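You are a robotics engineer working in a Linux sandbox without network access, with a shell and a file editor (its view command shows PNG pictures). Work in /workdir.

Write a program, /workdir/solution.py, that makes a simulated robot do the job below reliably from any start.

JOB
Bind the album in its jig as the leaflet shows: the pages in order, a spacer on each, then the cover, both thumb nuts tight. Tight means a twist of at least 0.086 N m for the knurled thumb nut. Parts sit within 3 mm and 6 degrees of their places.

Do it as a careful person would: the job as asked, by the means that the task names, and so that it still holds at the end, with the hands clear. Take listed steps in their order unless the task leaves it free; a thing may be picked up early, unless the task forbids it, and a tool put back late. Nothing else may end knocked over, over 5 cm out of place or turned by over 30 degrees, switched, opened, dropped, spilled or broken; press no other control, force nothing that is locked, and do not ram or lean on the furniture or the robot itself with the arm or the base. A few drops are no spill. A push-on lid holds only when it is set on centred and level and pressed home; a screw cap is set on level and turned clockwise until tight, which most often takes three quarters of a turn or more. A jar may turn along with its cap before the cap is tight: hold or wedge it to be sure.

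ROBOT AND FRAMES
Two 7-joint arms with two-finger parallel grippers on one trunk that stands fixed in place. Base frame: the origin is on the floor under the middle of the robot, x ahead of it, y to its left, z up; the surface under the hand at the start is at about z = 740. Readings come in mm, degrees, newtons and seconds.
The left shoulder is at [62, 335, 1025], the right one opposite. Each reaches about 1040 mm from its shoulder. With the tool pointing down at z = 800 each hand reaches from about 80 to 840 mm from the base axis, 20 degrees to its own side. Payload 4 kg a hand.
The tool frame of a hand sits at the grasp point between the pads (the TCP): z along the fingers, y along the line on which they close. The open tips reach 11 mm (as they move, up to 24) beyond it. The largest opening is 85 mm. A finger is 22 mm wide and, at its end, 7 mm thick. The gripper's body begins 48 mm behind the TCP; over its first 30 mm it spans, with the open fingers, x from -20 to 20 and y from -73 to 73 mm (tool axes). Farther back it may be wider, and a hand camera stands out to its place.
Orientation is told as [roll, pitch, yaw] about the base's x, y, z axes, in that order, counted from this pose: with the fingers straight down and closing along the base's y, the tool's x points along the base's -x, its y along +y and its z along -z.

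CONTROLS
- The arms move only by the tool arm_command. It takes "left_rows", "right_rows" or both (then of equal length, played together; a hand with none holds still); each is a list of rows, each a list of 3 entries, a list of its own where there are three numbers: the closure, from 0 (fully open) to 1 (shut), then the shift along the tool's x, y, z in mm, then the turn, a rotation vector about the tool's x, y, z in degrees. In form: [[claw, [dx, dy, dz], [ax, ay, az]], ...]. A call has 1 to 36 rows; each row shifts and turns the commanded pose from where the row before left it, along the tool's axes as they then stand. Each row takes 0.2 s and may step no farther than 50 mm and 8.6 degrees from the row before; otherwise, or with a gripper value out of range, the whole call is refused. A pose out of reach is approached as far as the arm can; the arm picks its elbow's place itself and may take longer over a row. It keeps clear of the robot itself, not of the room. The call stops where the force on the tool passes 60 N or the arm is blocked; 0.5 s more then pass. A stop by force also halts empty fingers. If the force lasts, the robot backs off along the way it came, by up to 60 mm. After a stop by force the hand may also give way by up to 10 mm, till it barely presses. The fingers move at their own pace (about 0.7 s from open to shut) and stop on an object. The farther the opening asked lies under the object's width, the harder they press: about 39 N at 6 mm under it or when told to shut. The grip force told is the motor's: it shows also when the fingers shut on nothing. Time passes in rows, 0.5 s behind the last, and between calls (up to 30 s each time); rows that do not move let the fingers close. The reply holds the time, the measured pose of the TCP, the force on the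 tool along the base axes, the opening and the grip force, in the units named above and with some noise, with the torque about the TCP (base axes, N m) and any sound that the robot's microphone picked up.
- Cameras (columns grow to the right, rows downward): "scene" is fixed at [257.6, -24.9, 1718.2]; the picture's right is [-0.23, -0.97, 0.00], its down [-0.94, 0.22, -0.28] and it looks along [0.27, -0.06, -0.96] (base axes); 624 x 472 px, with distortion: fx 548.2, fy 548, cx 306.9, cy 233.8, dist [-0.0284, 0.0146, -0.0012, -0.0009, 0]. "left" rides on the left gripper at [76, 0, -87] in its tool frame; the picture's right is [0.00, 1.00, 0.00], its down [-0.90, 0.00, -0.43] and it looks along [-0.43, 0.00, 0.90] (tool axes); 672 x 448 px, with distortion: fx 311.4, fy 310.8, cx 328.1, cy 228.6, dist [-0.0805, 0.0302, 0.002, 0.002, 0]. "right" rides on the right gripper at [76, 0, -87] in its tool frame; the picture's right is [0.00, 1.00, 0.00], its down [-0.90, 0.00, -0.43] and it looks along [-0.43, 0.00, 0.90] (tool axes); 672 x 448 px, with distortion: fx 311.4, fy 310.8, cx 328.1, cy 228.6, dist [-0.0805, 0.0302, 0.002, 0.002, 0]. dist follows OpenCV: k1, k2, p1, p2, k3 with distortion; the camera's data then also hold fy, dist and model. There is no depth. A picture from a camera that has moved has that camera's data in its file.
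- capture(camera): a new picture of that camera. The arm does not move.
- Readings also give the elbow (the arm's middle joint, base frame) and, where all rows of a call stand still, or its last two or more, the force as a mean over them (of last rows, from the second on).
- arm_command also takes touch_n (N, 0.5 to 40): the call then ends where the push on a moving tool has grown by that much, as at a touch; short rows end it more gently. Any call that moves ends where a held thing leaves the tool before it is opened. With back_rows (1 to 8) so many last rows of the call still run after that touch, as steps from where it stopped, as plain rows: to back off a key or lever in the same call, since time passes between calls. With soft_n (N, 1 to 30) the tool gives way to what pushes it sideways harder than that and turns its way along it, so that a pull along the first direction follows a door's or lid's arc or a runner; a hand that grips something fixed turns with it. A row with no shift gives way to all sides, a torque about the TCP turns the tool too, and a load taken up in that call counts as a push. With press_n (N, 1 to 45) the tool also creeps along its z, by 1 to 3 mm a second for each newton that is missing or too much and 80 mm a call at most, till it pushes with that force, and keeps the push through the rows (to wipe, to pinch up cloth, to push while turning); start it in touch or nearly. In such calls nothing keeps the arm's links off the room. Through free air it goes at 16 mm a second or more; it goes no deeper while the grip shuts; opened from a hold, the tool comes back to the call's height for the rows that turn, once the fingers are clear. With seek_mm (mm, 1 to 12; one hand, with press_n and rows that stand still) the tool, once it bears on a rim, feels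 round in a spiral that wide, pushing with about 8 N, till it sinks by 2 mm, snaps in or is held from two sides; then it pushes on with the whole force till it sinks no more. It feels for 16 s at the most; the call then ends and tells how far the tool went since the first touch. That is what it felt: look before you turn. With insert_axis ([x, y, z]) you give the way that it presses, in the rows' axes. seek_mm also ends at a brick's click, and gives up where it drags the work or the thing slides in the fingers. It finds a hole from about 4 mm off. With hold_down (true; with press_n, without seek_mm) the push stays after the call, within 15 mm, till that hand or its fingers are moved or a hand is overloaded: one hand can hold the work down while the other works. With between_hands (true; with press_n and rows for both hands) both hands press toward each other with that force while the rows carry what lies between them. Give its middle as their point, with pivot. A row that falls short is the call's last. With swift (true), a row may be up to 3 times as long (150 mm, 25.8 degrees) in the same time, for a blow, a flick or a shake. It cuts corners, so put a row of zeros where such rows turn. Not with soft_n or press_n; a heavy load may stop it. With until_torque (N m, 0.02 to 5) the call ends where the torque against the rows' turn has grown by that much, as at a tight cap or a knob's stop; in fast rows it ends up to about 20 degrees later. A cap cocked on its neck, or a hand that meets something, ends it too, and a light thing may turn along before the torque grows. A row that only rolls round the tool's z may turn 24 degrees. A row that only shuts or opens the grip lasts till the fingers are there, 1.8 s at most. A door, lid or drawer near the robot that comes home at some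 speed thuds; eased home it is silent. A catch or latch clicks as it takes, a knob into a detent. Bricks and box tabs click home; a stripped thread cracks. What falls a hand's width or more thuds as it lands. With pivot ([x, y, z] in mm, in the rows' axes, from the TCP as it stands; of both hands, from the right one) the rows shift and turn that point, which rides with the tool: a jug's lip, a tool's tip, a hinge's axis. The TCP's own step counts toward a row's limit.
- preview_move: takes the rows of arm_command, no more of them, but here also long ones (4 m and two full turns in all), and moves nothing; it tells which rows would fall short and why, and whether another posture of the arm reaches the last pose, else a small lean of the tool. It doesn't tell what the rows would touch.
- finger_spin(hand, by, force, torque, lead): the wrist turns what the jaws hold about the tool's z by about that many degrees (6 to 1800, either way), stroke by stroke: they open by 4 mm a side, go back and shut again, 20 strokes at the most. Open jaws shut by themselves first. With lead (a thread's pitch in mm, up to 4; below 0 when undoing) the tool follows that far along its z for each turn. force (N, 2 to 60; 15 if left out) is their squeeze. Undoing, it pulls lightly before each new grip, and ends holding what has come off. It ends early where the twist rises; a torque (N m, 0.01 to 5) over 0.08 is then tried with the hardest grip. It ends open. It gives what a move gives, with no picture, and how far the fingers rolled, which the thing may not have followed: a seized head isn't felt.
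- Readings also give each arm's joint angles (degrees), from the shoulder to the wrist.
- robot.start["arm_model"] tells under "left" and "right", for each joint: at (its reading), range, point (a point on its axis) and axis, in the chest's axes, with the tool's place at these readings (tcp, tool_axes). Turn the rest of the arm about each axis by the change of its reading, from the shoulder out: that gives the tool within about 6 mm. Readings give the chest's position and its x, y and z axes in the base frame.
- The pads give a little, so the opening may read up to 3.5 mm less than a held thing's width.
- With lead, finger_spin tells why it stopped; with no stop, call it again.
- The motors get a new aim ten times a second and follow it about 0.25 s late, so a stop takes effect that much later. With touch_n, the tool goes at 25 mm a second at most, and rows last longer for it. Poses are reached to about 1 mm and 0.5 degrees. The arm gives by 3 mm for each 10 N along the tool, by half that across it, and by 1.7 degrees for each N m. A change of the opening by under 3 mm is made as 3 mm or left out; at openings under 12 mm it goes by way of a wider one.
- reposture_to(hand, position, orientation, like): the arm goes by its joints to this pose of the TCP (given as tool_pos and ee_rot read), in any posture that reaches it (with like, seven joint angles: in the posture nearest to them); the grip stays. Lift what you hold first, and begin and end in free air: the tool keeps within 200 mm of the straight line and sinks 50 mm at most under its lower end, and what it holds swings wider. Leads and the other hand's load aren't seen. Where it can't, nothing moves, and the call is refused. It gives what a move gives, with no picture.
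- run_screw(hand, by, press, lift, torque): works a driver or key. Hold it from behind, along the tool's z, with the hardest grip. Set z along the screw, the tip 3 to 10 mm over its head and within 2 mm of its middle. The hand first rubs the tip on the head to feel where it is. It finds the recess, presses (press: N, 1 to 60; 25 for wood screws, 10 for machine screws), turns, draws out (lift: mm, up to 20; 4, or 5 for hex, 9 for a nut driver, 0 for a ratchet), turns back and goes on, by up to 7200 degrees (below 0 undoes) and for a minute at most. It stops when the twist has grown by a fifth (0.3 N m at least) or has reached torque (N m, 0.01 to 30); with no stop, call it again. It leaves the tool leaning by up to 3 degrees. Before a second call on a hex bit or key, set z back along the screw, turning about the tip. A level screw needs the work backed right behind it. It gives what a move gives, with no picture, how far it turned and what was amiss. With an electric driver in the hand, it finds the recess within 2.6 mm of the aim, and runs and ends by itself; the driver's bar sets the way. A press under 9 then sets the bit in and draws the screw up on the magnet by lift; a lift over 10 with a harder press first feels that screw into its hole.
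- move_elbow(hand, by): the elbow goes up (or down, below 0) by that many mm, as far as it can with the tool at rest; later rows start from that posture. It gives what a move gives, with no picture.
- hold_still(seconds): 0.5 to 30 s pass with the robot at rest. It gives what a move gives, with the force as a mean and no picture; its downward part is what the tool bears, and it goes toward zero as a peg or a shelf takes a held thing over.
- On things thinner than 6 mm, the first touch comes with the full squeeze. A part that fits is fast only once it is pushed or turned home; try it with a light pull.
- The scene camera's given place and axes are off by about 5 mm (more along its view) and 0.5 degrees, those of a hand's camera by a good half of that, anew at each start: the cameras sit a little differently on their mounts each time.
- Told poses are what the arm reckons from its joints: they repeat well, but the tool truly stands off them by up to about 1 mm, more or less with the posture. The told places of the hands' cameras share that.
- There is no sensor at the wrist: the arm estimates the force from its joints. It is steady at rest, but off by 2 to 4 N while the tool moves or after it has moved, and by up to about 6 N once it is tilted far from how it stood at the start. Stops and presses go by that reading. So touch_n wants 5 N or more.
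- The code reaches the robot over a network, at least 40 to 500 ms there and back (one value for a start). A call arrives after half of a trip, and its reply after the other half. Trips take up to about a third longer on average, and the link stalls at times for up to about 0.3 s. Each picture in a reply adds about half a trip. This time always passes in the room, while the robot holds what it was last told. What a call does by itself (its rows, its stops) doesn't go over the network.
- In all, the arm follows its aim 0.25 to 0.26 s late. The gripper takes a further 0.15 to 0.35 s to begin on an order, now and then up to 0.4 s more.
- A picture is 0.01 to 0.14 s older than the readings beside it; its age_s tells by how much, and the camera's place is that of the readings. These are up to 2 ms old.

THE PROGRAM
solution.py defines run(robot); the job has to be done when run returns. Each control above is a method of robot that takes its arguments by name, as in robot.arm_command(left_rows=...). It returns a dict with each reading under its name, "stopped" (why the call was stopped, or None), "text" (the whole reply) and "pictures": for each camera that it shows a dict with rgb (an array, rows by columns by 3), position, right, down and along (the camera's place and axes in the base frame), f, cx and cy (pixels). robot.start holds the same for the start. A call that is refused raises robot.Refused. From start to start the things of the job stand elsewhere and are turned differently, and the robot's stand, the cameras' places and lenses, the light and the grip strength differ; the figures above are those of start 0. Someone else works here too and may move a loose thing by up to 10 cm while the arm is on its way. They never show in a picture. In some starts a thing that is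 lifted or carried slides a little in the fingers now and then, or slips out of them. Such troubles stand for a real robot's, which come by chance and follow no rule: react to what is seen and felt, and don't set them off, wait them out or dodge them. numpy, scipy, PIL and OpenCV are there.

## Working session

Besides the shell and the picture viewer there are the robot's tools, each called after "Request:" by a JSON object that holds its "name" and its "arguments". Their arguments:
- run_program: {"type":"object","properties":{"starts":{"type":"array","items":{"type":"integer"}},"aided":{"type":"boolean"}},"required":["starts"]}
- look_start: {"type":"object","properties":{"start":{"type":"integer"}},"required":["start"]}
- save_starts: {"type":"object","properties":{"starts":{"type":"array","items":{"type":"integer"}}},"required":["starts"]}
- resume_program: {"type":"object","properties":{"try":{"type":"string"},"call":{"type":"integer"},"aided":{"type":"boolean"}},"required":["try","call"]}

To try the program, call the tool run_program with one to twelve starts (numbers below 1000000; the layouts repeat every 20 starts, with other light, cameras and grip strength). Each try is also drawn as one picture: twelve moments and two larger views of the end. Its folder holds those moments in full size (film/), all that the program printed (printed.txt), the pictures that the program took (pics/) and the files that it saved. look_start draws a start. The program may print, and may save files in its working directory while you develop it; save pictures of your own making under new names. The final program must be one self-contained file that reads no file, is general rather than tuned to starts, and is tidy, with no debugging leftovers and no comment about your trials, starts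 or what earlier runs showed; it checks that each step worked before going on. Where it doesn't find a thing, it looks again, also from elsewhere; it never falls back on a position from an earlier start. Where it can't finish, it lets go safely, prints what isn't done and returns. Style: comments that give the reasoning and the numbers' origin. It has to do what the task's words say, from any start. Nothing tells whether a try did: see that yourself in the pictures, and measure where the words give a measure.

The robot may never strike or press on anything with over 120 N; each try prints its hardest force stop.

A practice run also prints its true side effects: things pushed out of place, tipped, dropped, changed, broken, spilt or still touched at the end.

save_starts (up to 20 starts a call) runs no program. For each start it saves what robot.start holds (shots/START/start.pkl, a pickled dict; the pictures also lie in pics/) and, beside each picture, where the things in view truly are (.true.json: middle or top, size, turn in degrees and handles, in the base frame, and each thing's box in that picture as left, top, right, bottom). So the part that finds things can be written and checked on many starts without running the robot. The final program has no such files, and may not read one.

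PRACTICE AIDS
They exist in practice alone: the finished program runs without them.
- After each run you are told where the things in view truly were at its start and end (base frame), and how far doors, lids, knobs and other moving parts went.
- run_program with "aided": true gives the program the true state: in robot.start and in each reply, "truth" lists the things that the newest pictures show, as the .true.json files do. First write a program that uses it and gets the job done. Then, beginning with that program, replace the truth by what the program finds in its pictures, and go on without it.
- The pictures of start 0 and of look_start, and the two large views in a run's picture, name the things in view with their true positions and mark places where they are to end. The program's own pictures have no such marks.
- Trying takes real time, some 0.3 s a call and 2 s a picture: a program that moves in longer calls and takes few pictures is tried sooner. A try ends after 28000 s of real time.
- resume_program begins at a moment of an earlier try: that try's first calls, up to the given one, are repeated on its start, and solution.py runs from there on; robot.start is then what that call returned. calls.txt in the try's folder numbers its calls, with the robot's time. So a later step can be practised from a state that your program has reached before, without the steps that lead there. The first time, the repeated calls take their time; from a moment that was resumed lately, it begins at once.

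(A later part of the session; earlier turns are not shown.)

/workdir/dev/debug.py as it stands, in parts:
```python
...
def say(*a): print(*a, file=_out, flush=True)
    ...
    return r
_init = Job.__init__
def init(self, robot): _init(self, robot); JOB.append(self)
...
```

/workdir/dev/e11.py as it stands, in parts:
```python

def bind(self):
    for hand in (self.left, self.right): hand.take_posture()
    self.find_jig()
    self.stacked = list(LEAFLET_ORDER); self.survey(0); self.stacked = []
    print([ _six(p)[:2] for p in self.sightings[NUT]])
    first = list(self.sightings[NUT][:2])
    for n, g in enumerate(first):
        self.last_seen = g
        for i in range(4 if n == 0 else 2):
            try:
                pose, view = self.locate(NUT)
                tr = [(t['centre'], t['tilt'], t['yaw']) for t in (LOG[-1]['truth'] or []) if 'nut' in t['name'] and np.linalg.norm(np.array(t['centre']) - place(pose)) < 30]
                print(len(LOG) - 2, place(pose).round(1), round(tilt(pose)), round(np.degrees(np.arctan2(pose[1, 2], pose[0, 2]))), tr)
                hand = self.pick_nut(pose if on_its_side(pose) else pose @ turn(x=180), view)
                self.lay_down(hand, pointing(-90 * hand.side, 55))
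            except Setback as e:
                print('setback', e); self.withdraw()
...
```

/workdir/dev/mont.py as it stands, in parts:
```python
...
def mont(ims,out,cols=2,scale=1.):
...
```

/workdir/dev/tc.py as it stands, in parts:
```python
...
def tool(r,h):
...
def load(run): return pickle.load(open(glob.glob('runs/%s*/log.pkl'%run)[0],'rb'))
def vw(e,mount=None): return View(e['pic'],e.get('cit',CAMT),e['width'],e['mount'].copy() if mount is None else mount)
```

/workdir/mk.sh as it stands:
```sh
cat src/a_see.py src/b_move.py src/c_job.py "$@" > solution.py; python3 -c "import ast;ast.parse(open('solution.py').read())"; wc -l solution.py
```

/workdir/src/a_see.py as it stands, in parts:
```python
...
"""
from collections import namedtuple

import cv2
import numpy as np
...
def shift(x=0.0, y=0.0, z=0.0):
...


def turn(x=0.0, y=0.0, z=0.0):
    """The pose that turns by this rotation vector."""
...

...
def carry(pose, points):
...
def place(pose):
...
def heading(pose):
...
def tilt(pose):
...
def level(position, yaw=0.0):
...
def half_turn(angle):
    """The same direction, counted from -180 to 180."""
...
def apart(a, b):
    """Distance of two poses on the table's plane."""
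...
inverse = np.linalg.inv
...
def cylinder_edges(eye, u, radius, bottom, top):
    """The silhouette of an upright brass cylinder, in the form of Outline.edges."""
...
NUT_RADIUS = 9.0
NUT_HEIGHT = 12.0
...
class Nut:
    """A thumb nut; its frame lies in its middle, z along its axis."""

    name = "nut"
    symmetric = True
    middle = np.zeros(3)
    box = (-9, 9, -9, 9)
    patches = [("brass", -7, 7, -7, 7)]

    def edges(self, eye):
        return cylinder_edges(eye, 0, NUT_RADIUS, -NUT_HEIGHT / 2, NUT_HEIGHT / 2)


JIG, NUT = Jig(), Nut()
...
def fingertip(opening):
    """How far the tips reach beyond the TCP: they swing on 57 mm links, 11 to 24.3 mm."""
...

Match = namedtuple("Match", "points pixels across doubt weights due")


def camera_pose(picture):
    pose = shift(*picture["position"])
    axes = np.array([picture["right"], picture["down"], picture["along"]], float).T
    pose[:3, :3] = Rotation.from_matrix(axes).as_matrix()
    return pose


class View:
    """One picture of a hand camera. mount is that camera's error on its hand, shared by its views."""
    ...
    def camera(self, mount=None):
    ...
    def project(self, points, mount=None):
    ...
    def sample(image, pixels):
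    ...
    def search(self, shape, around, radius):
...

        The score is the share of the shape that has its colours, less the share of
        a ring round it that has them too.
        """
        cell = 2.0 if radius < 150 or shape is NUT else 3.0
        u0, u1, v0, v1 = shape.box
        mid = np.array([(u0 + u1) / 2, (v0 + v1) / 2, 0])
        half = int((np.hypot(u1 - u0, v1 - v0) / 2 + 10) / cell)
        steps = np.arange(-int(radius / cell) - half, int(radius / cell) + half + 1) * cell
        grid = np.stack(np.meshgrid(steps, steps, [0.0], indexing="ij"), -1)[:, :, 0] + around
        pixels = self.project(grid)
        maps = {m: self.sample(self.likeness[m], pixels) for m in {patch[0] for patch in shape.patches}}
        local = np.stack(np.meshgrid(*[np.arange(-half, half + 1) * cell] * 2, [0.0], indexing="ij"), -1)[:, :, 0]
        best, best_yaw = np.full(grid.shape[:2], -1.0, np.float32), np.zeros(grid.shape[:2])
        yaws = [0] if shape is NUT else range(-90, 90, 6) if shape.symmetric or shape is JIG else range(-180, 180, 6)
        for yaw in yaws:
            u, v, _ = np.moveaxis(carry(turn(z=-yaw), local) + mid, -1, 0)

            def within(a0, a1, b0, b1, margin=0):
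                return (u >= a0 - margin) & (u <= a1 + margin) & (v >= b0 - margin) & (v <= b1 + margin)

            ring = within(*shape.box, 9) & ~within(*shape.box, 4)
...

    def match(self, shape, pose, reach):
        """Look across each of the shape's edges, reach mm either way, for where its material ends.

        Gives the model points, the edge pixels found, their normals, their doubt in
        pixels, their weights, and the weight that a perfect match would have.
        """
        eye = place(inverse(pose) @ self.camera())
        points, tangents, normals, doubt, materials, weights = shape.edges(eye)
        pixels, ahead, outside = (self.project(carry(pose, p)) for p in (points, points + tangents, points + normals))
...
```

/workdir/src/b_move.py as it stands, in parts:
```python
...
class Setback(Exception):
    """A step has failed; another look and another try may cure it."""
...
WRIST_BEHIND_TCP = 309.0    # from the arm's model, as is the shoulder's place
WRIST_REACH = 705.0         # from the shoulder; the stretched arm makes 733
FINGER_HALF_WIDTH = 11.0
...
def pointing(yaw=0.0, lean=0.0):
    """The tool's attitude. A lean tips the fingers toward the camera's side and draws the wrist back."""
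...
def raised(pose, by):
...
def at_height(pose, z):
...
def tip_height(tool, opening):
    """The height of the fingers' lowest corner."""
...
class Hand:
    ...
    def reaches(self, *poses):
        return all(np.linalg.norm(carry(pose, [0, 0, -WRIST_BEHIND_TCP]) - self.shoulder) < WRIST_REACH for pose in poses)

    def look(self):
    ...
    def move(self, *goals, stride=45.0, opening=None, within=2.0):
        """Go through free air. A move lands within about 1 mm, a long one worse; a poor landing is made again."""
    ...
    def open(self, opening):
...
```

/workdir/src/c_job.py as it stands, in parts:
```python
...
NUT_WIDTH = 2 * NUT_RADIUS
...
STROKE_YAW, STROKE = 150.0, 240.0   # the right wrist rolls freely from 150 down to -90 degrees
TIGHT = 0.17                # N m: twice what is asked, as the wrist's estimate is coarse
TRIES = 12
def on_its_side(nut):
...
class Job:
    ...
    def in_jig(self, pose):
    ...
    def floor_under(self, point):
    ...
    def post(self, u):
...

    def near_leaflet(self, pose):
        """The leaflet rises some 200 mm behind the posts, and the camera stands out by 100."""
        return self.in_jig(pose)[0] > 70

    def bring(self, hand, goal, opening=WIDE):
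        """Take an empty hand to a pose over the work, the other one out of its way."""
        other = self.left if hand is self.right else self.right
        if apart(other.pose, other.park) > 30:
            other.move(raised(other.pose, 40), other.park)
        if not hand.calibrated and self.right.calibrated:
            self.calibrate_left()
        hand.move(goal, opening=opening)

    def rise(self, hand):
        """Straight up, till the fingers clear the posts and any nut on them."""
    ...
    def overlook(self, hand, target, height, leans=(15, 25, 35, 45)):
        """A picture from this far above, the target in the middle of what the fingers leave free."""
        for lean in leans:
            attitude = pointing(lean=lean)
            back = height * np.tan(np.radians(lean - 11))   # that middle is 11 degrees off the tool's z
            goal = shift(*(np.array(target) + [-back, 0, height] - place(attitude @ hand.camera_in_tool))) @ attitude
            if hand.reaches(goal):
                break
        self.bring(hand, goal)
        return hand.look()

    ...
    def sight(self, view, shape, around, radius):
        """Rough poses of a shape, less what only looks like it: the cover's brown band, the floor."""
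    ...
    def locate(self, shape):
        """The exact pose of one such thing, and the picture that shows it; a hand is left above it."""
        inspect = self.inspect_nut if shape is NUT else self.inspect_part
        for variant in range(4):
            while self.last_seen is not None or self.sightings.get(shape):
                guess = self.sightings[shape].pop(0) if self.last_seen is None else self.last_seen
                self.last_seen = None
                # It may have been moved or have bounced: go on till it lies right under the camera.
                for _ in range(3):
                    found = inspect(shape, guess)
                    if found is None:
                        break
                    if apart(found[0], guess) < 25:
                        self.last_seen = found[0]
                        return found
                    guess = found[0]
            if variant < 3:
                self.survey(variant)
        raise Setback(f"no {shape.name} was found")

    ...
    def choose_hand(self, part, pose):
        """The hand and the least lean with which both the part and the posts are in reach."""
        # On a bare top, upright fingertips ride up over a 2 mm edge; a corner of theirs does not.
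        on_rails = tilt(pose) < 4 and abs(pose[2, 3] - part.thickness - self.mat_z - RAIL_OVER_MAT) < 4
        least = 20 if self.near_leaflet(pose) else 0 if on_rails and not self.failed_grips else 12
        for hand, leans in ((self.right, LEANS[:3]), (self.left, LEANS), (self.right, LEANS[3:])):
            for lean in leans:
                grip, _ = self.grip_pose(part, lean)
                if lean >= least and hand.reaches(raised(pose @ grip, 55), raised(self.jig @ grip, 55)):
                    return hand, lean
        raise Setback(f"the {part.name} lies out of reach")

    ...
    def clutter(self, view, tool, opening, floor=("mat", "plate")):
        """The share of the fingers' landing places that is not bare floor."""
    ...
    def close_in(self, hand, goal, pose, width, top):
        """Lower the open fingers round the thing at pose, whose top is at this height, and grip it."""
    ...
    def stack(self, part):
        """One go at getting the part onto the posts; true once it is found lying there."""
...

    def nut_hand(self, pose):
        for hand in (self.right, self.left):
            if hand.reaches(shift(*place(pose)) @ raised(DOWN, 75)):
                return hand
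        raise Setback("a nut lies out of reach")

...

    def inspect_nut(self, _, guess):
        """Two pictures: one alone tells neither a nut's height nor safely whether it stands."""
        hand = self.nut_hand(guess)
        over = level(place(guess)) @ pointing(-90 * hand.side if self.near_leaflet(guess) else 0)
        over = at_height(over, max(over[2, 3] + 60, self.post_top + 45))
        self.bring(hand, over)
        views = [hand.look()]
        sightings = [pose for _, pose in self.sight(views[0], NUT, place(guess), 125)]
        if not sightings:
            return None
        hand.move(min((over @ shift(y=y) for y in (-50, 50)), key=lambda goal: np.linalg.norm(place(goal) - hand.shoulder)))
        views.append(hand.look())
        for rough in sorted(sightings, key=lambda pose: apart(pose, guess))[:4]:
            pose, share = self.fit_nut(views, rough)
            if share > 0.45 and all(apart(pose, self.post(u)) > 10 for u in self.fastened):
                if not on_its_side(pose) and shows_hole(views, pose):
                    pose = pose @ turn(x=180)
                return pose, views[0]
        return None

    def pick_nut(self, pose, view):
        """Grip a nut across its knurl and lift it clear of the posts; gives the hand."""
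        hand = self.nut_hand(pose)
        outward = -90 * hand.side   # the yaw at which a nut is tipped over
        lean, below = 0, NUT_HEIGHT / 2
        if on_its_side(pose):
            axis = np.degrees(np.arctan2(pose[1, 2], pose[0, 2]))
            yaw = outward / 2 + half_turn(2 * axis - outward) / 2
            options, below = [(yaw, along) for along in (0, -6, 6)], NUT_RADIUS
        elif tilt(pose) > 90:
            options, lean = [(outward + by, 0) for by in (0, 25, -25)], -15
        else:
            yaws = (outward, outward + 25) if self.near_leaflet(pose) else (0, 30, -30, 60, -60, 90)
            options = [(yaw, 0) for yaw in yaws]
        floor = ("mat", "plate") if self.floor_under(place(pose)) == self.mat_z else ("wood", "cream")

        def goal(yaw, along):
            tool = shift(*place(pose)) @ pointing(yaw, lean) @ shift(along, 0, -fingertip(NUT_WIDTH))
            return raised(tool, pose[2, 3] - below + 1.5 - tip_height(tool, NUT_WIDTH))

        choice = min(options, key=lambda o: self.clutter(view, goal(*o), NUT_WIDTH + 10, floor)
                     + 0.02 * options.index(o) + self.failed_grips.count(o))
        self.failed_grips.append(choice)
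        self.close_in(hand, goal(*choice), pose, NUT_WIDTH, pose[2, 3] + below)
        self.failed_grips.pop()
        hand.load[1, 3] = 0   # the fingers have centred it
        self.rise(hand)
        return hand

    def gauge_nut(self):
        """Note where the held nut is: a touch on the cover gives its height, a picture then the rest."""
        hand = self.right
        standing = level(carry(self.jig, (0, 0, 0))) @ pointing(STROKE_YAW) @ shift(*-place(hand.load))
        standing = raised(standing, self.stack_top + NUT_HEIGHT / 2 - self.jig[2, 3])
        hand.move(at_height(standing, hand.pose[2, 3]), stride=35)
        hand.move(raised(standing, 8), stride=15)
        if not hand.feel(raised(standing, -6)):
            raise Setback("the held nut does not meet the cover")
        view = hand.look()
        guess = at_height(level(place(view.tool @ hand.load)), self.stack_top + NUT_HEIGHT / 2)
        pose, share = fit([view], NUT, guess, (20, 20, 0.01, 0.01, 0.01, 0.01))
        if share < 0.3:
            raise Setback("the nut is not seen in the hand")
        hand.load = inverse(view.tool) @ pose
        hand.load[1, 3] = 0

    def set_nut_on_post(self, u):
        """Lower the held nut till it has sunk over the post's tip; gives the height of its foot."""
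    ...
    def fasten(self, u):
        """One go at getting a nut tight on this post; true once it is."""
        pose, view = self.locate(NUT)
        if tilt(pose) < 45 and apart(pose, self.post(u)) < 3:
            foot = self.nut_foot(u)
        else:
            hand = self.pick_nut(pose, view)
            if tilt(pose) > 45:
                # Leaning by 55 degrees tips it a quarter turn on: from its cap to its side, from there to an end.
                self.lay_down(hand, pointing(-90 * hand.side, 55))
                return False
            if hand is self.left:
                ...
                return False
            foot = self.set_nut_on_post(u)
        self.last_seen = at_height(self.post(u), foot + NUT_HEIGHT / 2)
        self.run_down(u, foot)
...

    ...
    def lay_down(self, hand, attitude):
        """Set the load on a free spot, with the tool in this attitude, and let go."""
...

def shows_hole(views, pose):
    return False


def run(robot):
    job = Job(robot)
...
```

```bash
cd /workdir && cut -c1-170 runs/018_start9/trace.txt | head -90; python3 - <<'EOF'
import sys; sys.path.insert(0,'/workdir/dev')
from tc import *
L=load('018'); ims=[];lk=[]
for i,e in enumerate(L):
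    if e['by']!='inspect_nut': continue
    v=vw(e); ts=[t for t in e['truth'] if 'nut' in t['name']]
    t=min(ts,key=lambda t:np.linalg.norm(np.array(t['centre'][:2])-v.tool[:2,3]))
    p=v.project(np.array(t['centre'],float)).astype(int)
    im=e['pic']['rgb'][p[1]-35:p[1]+35,p[0]-35:p[0]+35,::-1]
    ims.append(cv2.resize(im,None,fx=4,fy=4,interpolation=cv2.INTER_CUBIC))
    l=v.likeness['brass'][p[1]-35:p[1]+35,p[0]-35:p[0]+35]
    lk.append(cv2.resize(np.dstack([l*255]*3).astype(np.uint8),None,fx=4,fy=4))
mont(ims[:6]+lk[:6]+ims[6:]+lk[6:],'pics/n.png',cols=6)
EOF
```

```text
   look 0 right [12, 6, -26, 92, 16, 68, -42]
   look 1 right [12, 41, -20, 92, 18, 50, -39]
   fit jig [ 521.03 -111.34  761.41   -0.     -0.01    0.02] 0.96
   look 2 right [26, 40, 4, 91, -3, 49, -111]
   look 3 right [-1, 48, -44, 90, 38, 57, 35]
   calib [ 520.04 -110.    760.01    0.01   -0.01   -0.03] 0.93 [-1.1   0.08  1.42 -0.04 -0.04  0.  ]
   stop right stopped in row 9 (right hand): the force on the tool changed by as much as was asked; the  [520.0, -129.0, 784.0] [0.2, -0.1, 2.0] [-0.09, 0.13, 0.09] 0.0
46 feel_height ([ 520.03 -129.    760.01] 765.00 750.00) -> 759.95
   calib [ 520.04 -110.    759.95    0.02   -0.01   -0.03] 0.93 [-1.11  0.06  1.47 -0.04 -0.04  0.  ]
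46 find_jig  -> None
   look 4 right [-19, -5, -19, 117, -2, 53, 0]
   look 5 right [32, 28, -40, 82, 34, 73, -77]
53 survey  -> None
   look 6 right [-7, 23, -38, 135, 30, 29, -55]
   look 7 right [-20, 23, -40, 137, 31, 29, -46]
   fit nut [ 305.74 -223.89  745.     -0.     -0.     -0.  ] 0.60
   fit nut [ 305.18 -223.99  747.52   69.9    68.88  -69.9 ] 0.43
   fit nut [ 304.4  -223.21  745.31   50.35   79.42  -50.35] 0.46
   fit nut [ 304.63 -223.84  745.21    9.1    89.67   -9.1 ] 0.53
   fit nut [ 303.67 -223.33  742.96   -5.87   89.86    5.87] 0.58
   fit nut [ 304.24 -223.32  744.28   -9.21   89.66    9.21] 0.60
   fit nut [ 302.84 -223.62  739.81  -36.16   84.63   36.16] 0.39
57 inspect_nut (nut [ 305.91 -223.97  753.87    0.      0.      0.  ]) -> ([ 305.74 -223.89  745.     -0.     -0.     -0.  ])
   stop right stopped in row 6 (right hand): the force on the tool changed by as much as was asked; the  [303.0, -217.8, 773.9] [-0.1, 0.7, 0.2] [-0.12, 0.01, 0.15] 27.9
68 pick_nut RAISED the fingers do not hold it
71 withdraw  -> None
   look 8 right [-6, 23, -37, 135, 29, 30, -54]
   look 9 right [-19, 22, -39, 138, 30, 28, -45]
   fit nut [ 306.81 -223.89  745.47   -0.      0.      0.  ] 0.50
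   fit nut [ 301.68 -221.13  738.19   67.97   70.12  -67.97] 0.59
   fit nut [ 309.21 -224.16  750.54   41.85   82.77  -41.85] 0.40
   fit nut [ 304.86 -222.6   741.6    19.06   88.53  -19.06] 0.39
   fit nut [ 304.12 -224.02  743.93   -0.19   90.      0.19] 0.49
   fit nut [ 305.1  -223.38  745.37  -28.92   86.59   28.92] 0.52
   fit nut [ 307.58 -224.51  748.68  -35.48   84.84   35.48] 0.46
77 inspect_nut (nut [ 306.08 -223.62  757.95 -179.88   -0.12   -0.41]) -> ([ 301.68 -221.13  738.19   67.97   70.12  -67.97])
   stop right stopped in row 4 (right hand): the force on the tool changed by as much as was asked; the  [301.7, -221.4, 771.7] [1.1, 0.6, 2.2] [-0.2, 0.24, 0.09] 27.9
86 pick_nut RAISED the fingers do not hold it
89 withdraw  -> None
   look 10 right [-6, 23, -37, 135, 29, 29, -55]
   look 11 right [-16, 21, -37, 138, 29, 28, -45]
   fit nut [ 302.99 -221.29  746.01    0.     -0.     -0.  ] 0.61
   fit nut [ 296.73 -217.88  737.9    70.15   68.72  -70.15] 0.58
   fit nut [ 304.95 -221.59  751.19   52.07   78.65  -52.07] 0.42
   fit nut [ 301.87 -221.02  743.27   32.18   85.76  -32.18] 0.54
   fit nut [ 304.05 -221.25  750.01   -0.58   90.      0.58] 0.55
   fit nut [ 301.2  -221.42  746.03  -15.27   89.06   15.27] 0.39
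   fit nut [ 302.76 -220.66  744.43  -43.97   81.99   43.97] 0.45
94 inspect_nut (nut [ 301.99 -220.72  757.95   67.92   70.06  -67.67]) -> ([ 302.99 -221.29  746.01    0.     -0.     -0.  ])
   stop right stopped in row 7 (right hand): the force on the tool changed by as much as was asked; the  [305.4, -215.7, 773.8] [1.0, 1.6, 2.0] [-0.3, 0.21, 0.23] 27.9
104 pick_nut RAISED the fingers do not hold it
109 withdraw  -> None
   look 12 right [-5, 22, -36, 136, 28, 28, -54]
   look 13 right [-18, 22, -38, 138, 29, 28, -44]
   fit nut [ 303.05 -224.02  745.41    0.     -0.      0.  ] 0.67
   fit nut [ 306.93 -225.86  751.76   68.37   69.86  -68.37] 0.65
   fit nut [ 302.76 -224.69  745.67   47.74   80.51  -47.75] 0.42
   fit nut [ 304.04 -224.43  748.58   19.53   88.45  -19.53] 0.60
   fit nut [ 305.42 -224.31  749.19   13.85   89.22  -13.85] 0.61
   fit nut [ 303.98 -225.04  747.07  -23.72   87.71   23.72] 0.54
   fit nut [ 304.31 -224.01  747.95  -37.24   84.3    37.24] 0.49
113 inspect_nut (nut [ 304.99 -221.67  757.95  179.84    0.4     0.89]) -> ([ 303.05 -224.02  745.41    0.     -0.      0.  ])
   stop right stopped in row 7 (right hand): the force on the tool changed by as much as was asked; the  [304.2, -217.1, 773.9] [1.0, 0.6, -0.3] [-0.16, 0.23, 0.05] 27.9
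124 pick_nut RAISED the fingers do not hold it
129 withdraw  -> None
   look 14 right [-44, 32, -36, 118, 30, 39, -13]
   look 15 right [-36, 31, -36, 121, 29, 37, -20]
   fit nut [ 405.76 -435.99  749.8    -0.      0.      0.  ] 0.58
   fit nut [ 406.37 -435.95  752.86   70.4    68.55  -70.4 ] 0.48
   fit nut [ 404.2  -435.79  748.77   44.52   81.79  -44.52] 0.38
   fit nut [ 404.39 -435.74  749.57   23.39   87.78  -23.39] 0.39
   fit nut [ 404.   -435.94  748.12    9.74   89.62   -9.74] 0.57
   fit nut [ 403.6  -437.05  746.4   -31.74   85.88   31.74] 0.68
   fit nut [ 404.7  -436.34  750.28  -47.27   80.71   47.27] 0.46
134 inspect_nut (nut [ 407.91 -437.97  753.87    0.      0.      0.  ]) -> ([ 403.6  -437.05  746.4   -31.74   85.88   31.74])
   stop right stopped in row 8 (right hand): the force on the tool changed by as much as was asked; the  [403.9, -437.9, 771.8] [1.3, 1.3, 2.0] [-0.32, 0.13, 0.16] 27.9
144 pick_nut  -> right ['load', '[   0.35    0.     25.4  -127.38    0.4  -126.94]']
156 lay_down  -> None
   look 16 right [-10, 24, -13, 126, 11, 31, -11]
   look 17 right [-19, 24, -13, 126, 11, 31, -2]
   fit nut [ 383.37 -323.36  748.75   -0.      0.      0.  ] 0.54
   fit nut [ 386.88 -324.22  754.84   73.11   66.73  -73.11] 0.42
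   fit nut [ 382.85 -323.84  748.35   41.31   82.95  -41.31] 0.54
   fit nut [ 383.04 -322.27  748.44   28.24   86.75  -28.24] 0.58
   fit nut [ 382.59 -323.49  747.94  -12.29   89.39   12.29] 0.56
   fit nut [ 385.01 -323.96  751.95  -23.34   87.78   23.34] 0.55
   fit nut [ 385.76 -324.28  754.73  -48.62   80.15   48.62] 0.45
162 inspect_nut (nut [ 385.   -329.02  756.48  -27.33   27.38   87.26]) -> ([ 383.37 -323.36  748.75   -0.      0.      0.  ])
   stop right stopped in row 8 (right hand): the force on the tool changed by as much as was asked; the  [383.3, -316.9, 773.8] [0.1, 0.8, -0.1] [-0.23, 0.14, 0.1] 28.6
177 pick_nut  -> right ['load', '[ 0.22  0.   25.77 11.71 11.85 89.53]']
```

View /workdir/pics/n.png

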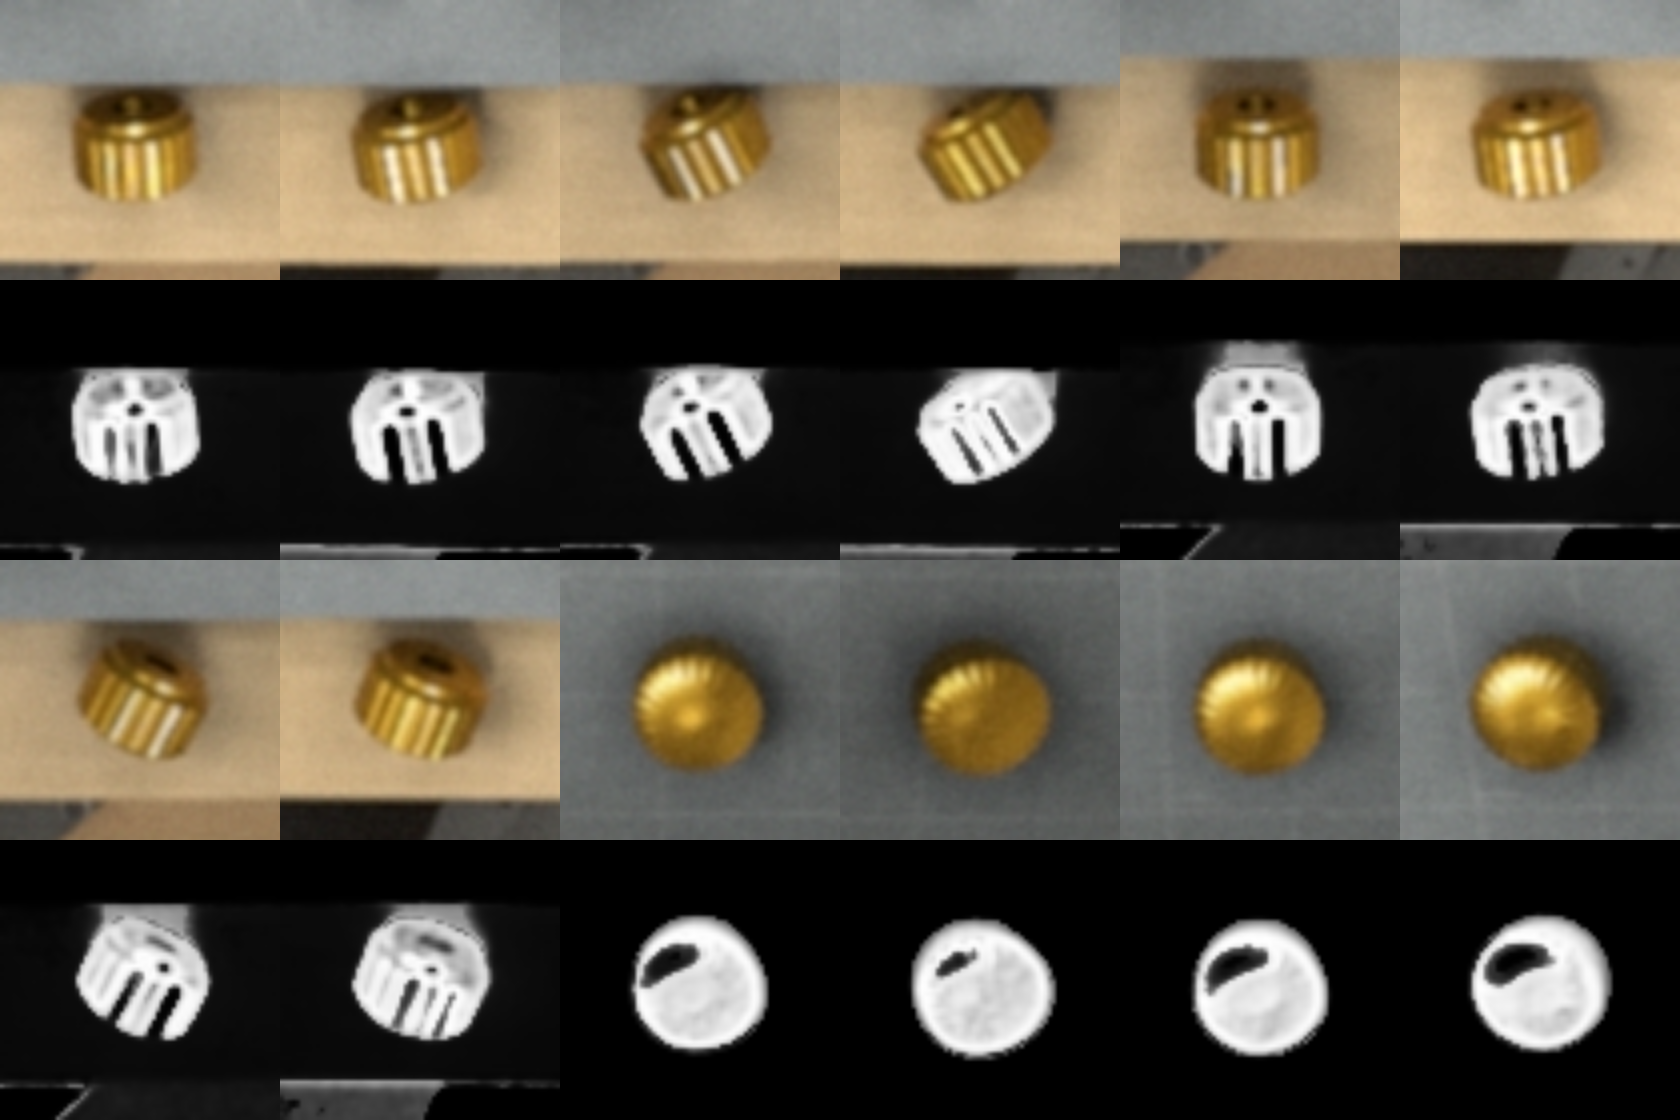

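```bash
cd /workdir && python3 - <<'EOF'
import sys; sys.path.insert(0,'/workdir/dev')
from tc import *
for s in range(20):
    T=sum([json.load(open(f))['things'] for f in glob.glob('shots/%d/pics/*.true.json'%s)+glob.glob('shots/%d/pics/*.true.json'%(s+20))],[])
    jig=[t['centre'] for t in T if t['name']=='back cover'][0]
    lf=[t for t in T if 'leaflet' in t['name']][0]
    nuts=sorted({tuple(t['centre']) for t in T if 'nut' in t['name']})
    print(s,jig[:2],'leaflet',lf['centre'][:2],lf['yaw'],' | '.join('%s u%4d v%4d dR %d dL %d'%(n,n[0]-jig[0],n[1]-jig[1]-19,np.linalg.norm(np.array(n)+[0,0,327]-[62,-335,1025]),np.linalg.norm(np.array(n)+[0,0,327]-[62,335,1025])) for n in nuts))
L=load('018')
for i in (6,10,14):
    e=L[i]; v=vw(e); ts=[t for t in e['truth'] if 'nut' in t['name']]
    t=min(ts,key=lambda t:np.linalg.norm(np.array(t['centre'][:2])-v.tool[:2,3]))
    p=v.project(np.array(t['centre'],float)).astype(int)
    c=v.colours-v.mat
    print(np.round(c[p[1]-26:p[1]+24:2,p[0]+8,1],2)); print(np.round(c[p[1]-26:p[1]+24:2,p[0]+8,0],2))
EOF
```

```text
Traceback (most recent call last):
  File "<stdin>", line 6, in <module>
IndexError: list index out of range
```

```bash
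cd /workdir && python3 - <<'EOF'
import sys; sys.path.insert(0,'/workdir/dev')
from tc import *
for s in range(20):
    T=sum([json.load(open(f))['things'] for f in glob.glob('shots/%d/pics/*.true.json'%s)+glob.glob('shots/%d/pics/*.true.json'%(s+20))],[])
    jig=[t['centre'] for t in T if t['name']=='back cover'][0]
    lf=([t for t in T if 'leaflet' in t['name']]+[dict(centre=[0,0],yaw=0)])[0]
    nuts=sorted({tuple(int(c) for c in t['centre']) for t in T if 'nut' in t['name']})
    print(s,jig[:2],'leaflet',lf['centre'][:2],lf['yaw'],' | '.join('%s u%4d v%4d dR %d dL %d'%(n,n[0]-jig[0],n[1]-jig[1]-19,np.linalg.norm(np.array(n)+[0,0,327]-[62,-335,1025]),np.linalg.norm(np.array(n)+[0,0,327]-[62,335,1025])) for n in nuts))
L=load('018')
for i in (6,10,14):
    e=L[i]; v=vw(e); ts=[t for t in e['truth'] if 'nut' in t['name']]
    t=min(ts,key=lambda t:np.linalg.norm(np.array(t['centre'][:2])-v.tool[:2,3]))
    p=v.project(np.array(t['centre'],float)).astype(int)
    c=v.colours-v.mat
    print(np.round(c[p[1]-26:p[1]+24:2,p[0]+8,1],2)); print(np.round(c[p[1]-26:p[1]+24:2,p[0]+8,0],2))
EOF
```

```text
0 [520.0, -80.0] leaflet [0, 0] 0 (380, 63, 754) u-140 v 124 dR 512 dL 422 | (434, -274, 754) u -86 v-213 dR 381 dL 715
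1 [470.0, -80.0] leaflet [732.0, -90.0] -94.0 (351, -121, 754) u-119 v -60 dR 363 dL 542 | (384, -345, 754) u -86 v-284 dR 326 dL 754
2 [620.0, -130.0] leaflet [0, 0] 0 (461, -55, 754) u-159 v  56 dR 490 dL 560 | (688, -479, 754) u  68 v-368 dR 644 dL 1028
3 [520.0, -130.0] leaflet [834.0, -123.0] -77.0 (400, -427, 754) u-120 v-316 dR 354 dL 835 | (435, -356, 754) u -85 v-245 dR 377 dL 787
4 [520.0, -130.0] leaflet [0, 0] 0 (335, -360, 754) u-185 v-249 dR 279 dL 748 | (358, -245, 754) u-162 v-134 dR 314 dL 653
5 [670.0, -180.0] leaflet [0, 0] 0 (530, -264, 754) u-140 v-103 dR 476 dL 762 | (552, -69, 754) u-118 v  92 dR 560 dL 637
6 [670.0, -80.0] leaflet [0, 0] 0 (501, -237, 754) u-169 v-176 dR 453 dL 723 | (583, 78, 754) u -87 v 139 dR 667 dL 583
7 [520.0, -130.0] leaflet [818.0, -237.0] -90.0 (330, -267, 754) u-190 v-156 dR 282 dL 661 | (396, -187, 754) u-124 v -76 dR 369 dL 622
8 [670.0, -80.0] leaflet [0, 0] 0 (517, -42, 754) u-153 v  19 dR 544 dL 593 | (546, -144, 754) u-124 v -83 dR 523 dL 683
9 [520.0, -130.0] leaflet [789.0, -112.0] -84.0 (306, -225, 749) u-214 v-114 dR 272 dL 612 | (407, -436, 754) u-113 v-325 dR 363 dL 846
10 [520.0, -80.0] leaflet [803.0, -82.0] -91.0 (344, -96, 754) u-176 v -35 dR 373 dL 518 | (414, -8, 754) u-106 v  53 dR 483 dL 494
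11 [520.0, -180.0] leaflet [0, 0] 0 (324, -408, 754) u-196 v-247 dR 277 dL 789 | (373, -47, 754) u-147 v 114 dR 427 dL 495
12 [670.0, -130.0] leaflet [0, 0] 0 (539, -373, 754) u-131 v-262 dR 481 dL 855 | (563, -66, 754) u-107 v  45 dR 571 dL 644
13 [620.0, -130.0] leaflet [901.0, -32.0] -101.0 (534, -277, 754) u -86 v-166 dR 478 dL 774 | (605, -496, 754) u -15 v-385 dR 569 dL 994
14 [570.0, -80.0] leaflet [845.0, -172.0] -89.0 (457, -63, 754) u-113 v  -2 dR 482 dL 563 | (632, -415, 754) u  62 v-354 dR 578 dL 943
15 [520.0, -180.0] leaflet [809.0, -99.0] -103.0 (389, -21, 754) u-131 v 140 dR 456 dL 486 | (417, -479, 754) u-103 v-318 dR 387 dL 889
16 [670.0, -80.0] leaflet [0, 0] 0 (495, -150, 754) u-175 v -89 dR 474 dL 652 | (553, -116, 754) u-117 v -55 dR 540 dL 669
17 [670.0, -80.0] leaflet [0, 0] 0 (497, -147, 754) u-173 v -86 dR 477 dL 651 | (513, 72, 754) u-157 v 133 dR 610 dL 525
18 [570.0, -80.0] leaflet [836.0, -15.0] -82.0 (381, -229, 754) u-189 v-168 dR 340 dL 650 | (484, 11, 754) u -86 v  72 dR 548 dL 534
19 [570.0, -80.0] leaflet [852.0, -166.0] -94.0 (582, -435, 754) u  12 v-374 dR 532 dL 930 | (650, -420, 754) u  80 v-359 dR 596 dL 958
[ 0.01  0.    0.   -0.    0.   -0.01 -0.09 -0.31 -0.66 -1.01 -0.96 -1.1  -1.18 -1.07 -1.07 -1.07 -1.03 -1.02 -0.9  -0.53 -0.29 -0.25 -0.24 -0.25 -0.25]
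[ 0.    0.    0.   -0.01 -0.    0.01  0.09  0.22  0.33  0.41  0.36  0.34  0.33  0.32  0.31  0.31  0.29  0.29  0.29  0.25  0.19  0.17  0.17  0.17  0.17]
[ 0.   -0.   -0.03 -0.14 -0.24 -0.25 -0.29 -0.51 -0.83 -1.04 -1.05 -1.2  -1.07 -0.82 -0.85 -0.85 -0.84 -0.85 -0.77 -0.5  -0.31 -0.25 -0.26 -0.26 -0.26]
[-0.   -0.    0.03  0.12  0.17  0.19  0.21  0.28  0.38  0.4   0.38  0.35  0.31  0.28  0.28  0.28  0.28  0.28  0.27  0.23  0.18  0.17  0.17  0.17  0.18]
[ 0.01  0.    0.   -0.   -0.01 -0.03 -0.14 -0.35 -0.66 -0.89 -1.03 -1.11 -1.14 -1.11 -1.11 -1.14 -1.11 -1.08 -1.05 -0.89 -0.5  -0.15 -0.02  0.    0.  ]
[-0.01  0.    0.01 -0.   -0.    0.02  0.08  0.17  0.25  0.3   0.32  0.32  0.33  0.33  0.32  0.33  0.32  0.32  0.31  0.3   0.24  0.11  0.02  0.01 -0.  ]
```

```bash
cd /workdir && cat > dev/ed.py <<'EOF'
class Ed:
    def __init__(self,p): self.p=p; self.s=open(p).read()
    def rep(self,a,b):
        assert self.s.count(a)==1,(self.s.count(a),a)
        self.s=self.s.replace(a,b); return self
    def between(self,a,b,new):
        i=self.s.index(a); j=self.s.index(b,i) if b else len(self.s); self.s=self.s[:i]+new+self.s[j:]; return self
    def save(self): open(self.p,'w').write(self.s)
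EOF
python3 - <<'EOF'
import sys; sys.path.insert(0,'dev')
from ed import Ed
e=Ed('src/a_see.py')
e.rep('''    middle = np.zeros(3)
    box = (-9, 9, -9, 9)
    patches = [("brass", -7, 7, -7, 7)]

    def edges(self, eye):
        return cylinder_edges(eye, 0, NUT_RADIUS, -NUT_HEIGHT / 2, NUT_HEIGHT / 2)
''','''    box = (-9, 9, -9, 9)
    patches = [("brass", -7, 7, -7, 7)]
''')
e.rep('''def camera_pose(picture):''','''Blob = namedtuple("Blob", "middle length width heading")


def plane(middle, half, cell):
    """Points on a level grid that reaches half cells either way."""
    steps = np.arange(-half, half + 1) * cell
    return np.stack(np.meshgrid(steps, steps, [0.0], indexing="ij"), -1)[:, :, 0] + middle


def camera_pose(picture):''')
e.rep('''"points pixels across doubt weights due")


Blob''','''"points pixels across doubt weights due")
Blob''')
e.rep('''        steps = np.arange(-int(radius / cell) - half, int(radius / cell) + half + 1) * cell
        grid = np.stack(np.meshgrid(steps, steps, [0.0], indexing="ij"), -1)[:, :, 0] + around
''','''        grid = plane(around, int(radius / cell) + half, cell)
''')
e.rep('''        local = np.stack(np.meshgrid(*[np.arange(-half, half + 1) * cell] * 2, [0.0], indexing="ij"), -1)[:, :, 0]
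''','''        local = plane(0, half, cell)
''')
e.rep('''    def match(self, shape, pose, reach):''','''    def brass_blob(self, near):
        """The brass beside a point, flattened onto that point's height, or None.

        Brass lacks more blue than wood or card do even in shade (0.8 and up, against
        0.4). Glints leave gaps in it, so these are closed and the hull is taken.
        """
        cell, half = 0.4, 80
        grid = plane(near, half, cell)
        pixels = self.project(grid)
        brass = (self.mat[1] - self.sample(self.colours, pixels)[..., 1] > 0.57) & (self.sample(self.free, pixels) > 0.99)
        brass = cv2.morphologyEx(brass.astype(np.uint8), cv2.MORPH_OPEN, np.ones((3, 3), np.uint8))
        brass = cv2.morphologyEx(brass, cv2.MORPH_CLOSE, np.ones((9, 9), np.uint8))
        blobs = []
        for contour in cv2.findContours(brass.T.copy(), cv2.RETR_EXTERNAL, cv2.CHAIN_APPROX_SIMPLE)[0]:
            m = cv2.moments(cv2.convexHull(contour))
            if m["m00"] * cell ** 2 > 80:   # a post shows less, a nut twice that and more
                spread, axes = np.linalg.eigh(np.array([[m["mu20"], m["mu11"]], [m["mu11"], m["mu02"]]]) / m["m00"])
                width, length = 4 * cell * np.sqrt(spread)   # of the ellipse with these moments
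                middle = grid[0, 0] + np.array([m["m10"], m["m01"], 0]) * cell / m["m00"]
                blobs.append(Blob(middle, length, width, np.degrees(np.arctan2(axes[1, 1], axes[0, 1]))))
        return min(blobs, key=lambda blob: np.linalg.norm(blob.middle - near), default=None)

    def match(self, shape, pose, reach):''')
e.s+='''

def fit_nut(above, aside, near):
    """The pose of a nut from a picture straight above it and one from beside that, or None."""
    for _ in range(2):
        blobs = above.brass_blob(near), aside.brass_blob(near)
        if None in blobs:
            return None
        # The two rays through the blobs' middles cross in the nut's.
        rays = [place(view.camera()) - blob.middle for view, blob in zip((above, aside), blobs)]
        slopes = [ray / ray[2] for ray in rays]
        closing = slopes[0] - slopes[1]
        near = blobs[0].middle + slopes[0] * (closing @ (blobs[1].middle - blobs[0].middle)) / (closing @ closing)
    blob = blobs[0]
    if not (14 < blob.length < 24 and blob.width > 9):
        return None
    # From above, a standing nut is round; a lying one is 18 by 12 and has its axis the short way.
    if blob.length > 1.22 * blob.width:
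        return level(near, blob.heading + 90) @ turn(y=90)
    # On its cap, it shows the dark hole in its foot.
    top = plane(near + [0, 0, NUT_HEIGHT / 2], 14, 0.5)
    radius = np.linalg.norm(top - top[14, 14], axis=-1)
    light = above.sample(above.colours, above.project(top))[..., 2]
    on_cap = np.percentile(light[radius < 3], 25) < np.median(light[(radius > 4) & (radius < 7)]) - 0.5
    return shift(*near) @ turn(x=180 * on_cap)
'''
e.save()
e=Ed('src/b_move.py')
e.rep("WRIST_REACH = 705.0         # from the shoulder; the stretched arm makes 733","WRIST_REACH = (255, 705)    # from the shoulder; the arm makes 243 folded and 733 stretched")
e.rep('''        return all(np.linalg.norm(carry(pose, [0, 0, -WRIST_BEHIND_TCP]) - self.shoulder) < WRIST_REACH for pose in poses)
''','''        wrists = [carry(pose, [0, 0, -WRIST_BEHIND_TCP]) for pose in poses]
        return all(WRIST_REACH[0] < np.linalg.norm(wrist - self.shoulder) < WRIST_REACH[1] for wrist in wrists)

    def camera_at(self, eye, attitude):
        """The tool's pose, in this attitude, that has the camera at eye."""
        return shift(*(eye - place(attitude @ self.camera_in_tool))) @ attitude
''')
e.save()
e=Ed('src/c_job.py')
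e.between("    def near_leaflet","    def bring",'''    def can_take(self, hand, *tools):
        """In reach, and with the camera well short of the leaflet, which rises some 200 mm behind the posts."""
        return hand.reaches(*tools) and all(self.in_jig(tool @ hand.camera_in_tool)[0] < 150 for tool in tools)

''')
e.between("            attitude = pointing(lean=lean)\n            back","            if hand.reaches(goal):",'''            back = height * np.tan(np.radians(lean - 11))   # that middle is 11 degrees off the tool's z
            goal = hand.camera_at(np.array(target) + [-back, 0, height], pointing(lean=lean))
''')
e.rep("least = 20 if self.near_leaflet(pose) else 0 if on_rails","least = 0 if on_rails")
e.rep("hand.reaches(raised(pose @ grip, 55), raised(self.jig @ grip, 55))","self.can_take(hand, raised(pose @ grip, 55), raised(self.jig @ grip, 55))")
e.rep("if apart(found[0], guess) < 25:","if apart(found[0], guess) < 12:")
e.between("    def nut_hand","    def gauge_nut",'''    def inspect_nut(self, _, guess):
        """Two pictures: one from straight above for the nut's outline, one from beside that for its height."""
        hand = self.right
        eye = place(at_height(guess, self.post_top + 150))
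        pairs = [(hand.camera_at(eye, pointing(yaw, lean)), shift(y=step))
                 for yaw, lean in ((0, 11), (90, 11), (-90, 11), (0, 30)) for step in (70, -70)]
        goal, step = next((pair for pair in pairs if hand.reaches(pair[0], pair[0] @ pair[1])), pairs[-1])
        self.bring(hand, goal)
        above = hand.look()
        sightings = [pose for _, pose in self.sight(above, NUT, place(guess), 125)]
        if sightings:
            hand.move(goal @ step)
            aside = hand.look()
            for rough in sorted(sightings, key=lambda pose: apart(pose, guess)):
                pose = fit_nut(above, aside, place(rough))
                if pose is not None and all(apart(pose, self.post(u)) > 10 for u in self.fastened):
                    return pose, above
        return None

    def pick_nut(self, pose, view):
        """Grip a nut across its knurl where the fingers have most room, and lift it; gives the lean used."""
        hand = self.right
        leans, shifts, below = (0, 15, -15, 28), (0,), NUT_HEIGHT / 2
        if on_its_side(pose):
            yaw = TIPPING_YAW + half_turn(2 * (heading(pose @ turn(y=-90)) - TIPPING_YAW)) / 2
            yaws, shifts, below = (yaw, yaw - 180), (0, -6, 6), NUT_RADIUS
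        elif tilt(pose) > 90:
            yaws, leans = (TIPPING_YAW, 0, -90, 180), (-15,)
        else:
            yaws = (0, 30, -30, 60, -60, 90)
        floor = ("mat", "plate") if self.floor_under(place(pose)) == self.mat_z else ("wood", "cream")

        def goal(yaw, lean, along):
            tool = shift(*place(pose)) @ pointing(yaw, lean) @ shift(along + lean / 7, 0, -fingertip(NUT_WIDTH))
            return raised(tool, pose[2, 3] - below + 1.5 - tip_height(tool, NUT_WIDTH))

        costs = {}
        for option in product(yaws, leans, shifts):
            tool, (yaw, lean, along) = goal(*option), option
            if self.can_take(hand, tool, raised(tool, 60)):
                costs[option] = (self.clutter(view, tool, NUT_WIDTH + 10, floor) + self.failed_grips.count(option)
                                 + 0.02 * yaws.index(yaw) + 0.3 * leans.index(lean) + 0.005 * abs(along))
        if not costs:
            raise Setback("a nut lies out of reach")
        choice = min(costs, key=costs.get)
        self.failed_grips.append(choice)
        self.close_in(hand, goal(*choice), pose, NUT_WIDTH, pose[2, 3] + below)
        self.failed_grips.pop()
        hand.load[1, 3] = 0   # the fingers have centred it
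        self.rise(hand)
        return choice[1]

''')
e.between("        guess = at_height(level(place(view.tool @ hand.load))","        hand.load[1, 3] = 0\n\n    def set_nut",'''        blob = view.brass_blob(place(at_height(view.tool @ hand.load, self.stack_top + NUT_HEIGHT / 2)))
        if blob is None:
            raise Setback("the nut is not seen in the hand")
        hand.load = inverse(view.tool) @ level(blob.middle)
''')
e.between("            hand = self.pick_nut(pose, view)","            foot = self.set_nut_on_post(u)",'''            lean = self.pick_nut(pose, view)
            if tilt(pose) > 45:
                # Let go at this lean, it falls a quarter turn on: from its cap to its side, from there to an end.
                self.lay_down(self.right, pointing(TIPPING_YAW, 55))
                return False
            if lean:
                self.lay_down(self.right, pointing(0, lean))   # where it can be taken upright
                return False
''')
e.rep("TIGHT = 0.17","TIPPING_YAW = 90.0          # the right wrist then leans out to its own side\nTIGHT = 0.17")
e.between("def shows_hole","def run(robot)","")
e.save()
e=Ed('src/a_see.py'); e.rep("from collections import namedtuple\n","from collections import namedtuple\nfrom itertools import product\n"); e.save()
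e=Ed('dev/e11.py')
e.rep("hand = self.pick_nut(","self.pick_nut(").rep("self.lay_down(hand, pointing(-90 * hand.side, 55))","self.lay_down(self.right, pointing(90, 55))").rep("LOG[-1]['truth']","LOG[-2]['truth']").rep("range(4 if n == 0 else 2)","range(5 if n == 0 else 3)").save()
e=Ed('dev/debug.py')
e.rep("_init = Job.__init__","""_blob = View.brass_blob
def blob(self, near):
    b = _blob(self, near); say('   blob', b and '%s %.1f %.1f %.0f' % b); return b
View.brass_blob = blob
_init = Job.__init__""").save()
EOF
sh mk.sh dev/debug.py dev/e11.py
```

```text
1335 solution.py
```

Request:
{"name": "run_program", "arguments": {"starts": [9], "aided": true}}

```text
start 9: the program ran to its end; ended at 310 s after 178 calls; force stops 0; side effects: none; picture: runs/019_start9/film.png
truly, at the start (base frame, mm): pink album page middle [520.0, -352.0, 760.0], turned -88.0 degrees; spacer strip middle [520.0, 67.0, 759.0], turned -90.0 degrees; green album page middle [520.0, 141.0, 760.0], turned -92.0 degrees; spacer strip middle [520.0, 220.0, 759.0], turned -90.0 degrees; yellow album page middle [520.0, -6.0, 760.0], turned -89.0 degrees; spacer strip middle [520.0, -428.0, 759.0], turned -90.0 degrees; front cover middle [520.0, -255.0, 759.0], turned -91.0 degrees; knurled thumb nut middle [407.0, -436.0, 754.0], turned -164.0 degrees; knurled thumb nut middle [306.0, -225.0, 749.0], turned -86.0 degrees; back cover middle [520.0, -130.0, 771.0], turned -90.0 degrees; album leaflet middle [789.0, -112.0, 873.0], turned -84.0 degrees; album project board middle [480.0, -130.0, 750.0], turned -90.0 degrees
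truly, at the end (base frame, mm): pink album page middle [520.0, -352.0, 760.0], turned -88.0 degrees; spacer strip middle [520.0, 67.0, 759.0], turned -90.0 degrees; green album page middle [520.0, 141.0, 760.0], turned -92.0 degrees; spacer strip middle [520.0, 220.0, 759.0], turned -90.0 degrees; yellow album page middle [520.0, -6.0, 760.0], turned -89.0 degrees; spacer strip middle [520.0, -428.0, 759.0], turned -90.0 degrees; front cover middle [520.0, -255.0, 759.0], turned -91.0 degrees; knurled thumb nut middle [383.0, -345.0, 754.0], turned 155.0 degrees; knurled thumb nut middle [385.0, -182.0, 757.0], turned -176.0 degrees; album project board middle [480.0, -130.0, 750.0], turned -90.0 degrees; back cover middle [520.0, -130.0, 771.0], turned -90.0 degrees; album leaflet middle [789.0, -112.0, 873.0], turned -84.0 degrees
[array([ 305.95, -226.02]), array([ 405.95, -436.02]), array([ 277.95, -440.02]), array([507.95, -24.02]), array([ 277.95, -554.02]), array([531.95, -26.02])]
6 [ 305.8 -224.1  749.6] 90 -176 [([306.0, -225.0, 749.0], 90, -86.0)]
setback the right arm did not get there (out of reach)
8 [ 396.5 -222.9  757. ] 90 -152 [([396.0, -224.0, 757.0], 89, -61.0)]
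setback the right arm did not get there (out of reach)
12 [ 407.  -435.3  756.1] 0 0 [([407.0, -436.0, 754.0], 0, -164.0)]
14 [ 384.2 -331.4  755.6] 90 -88 [([384.0, -332.0, 757.0], 89, 179.0)]
28 [ 385.5 -222.1  754.6] 180 -90 [([385.0, -223.0, 754.0], 180, 20.0)]
setback the right arm did not get there (out of reach)
38 [ 385.4 -122.5  751.7] 180 -90 [([385.0, -123.0, 754.0], 180, 111.0)]
The album is bound.
```

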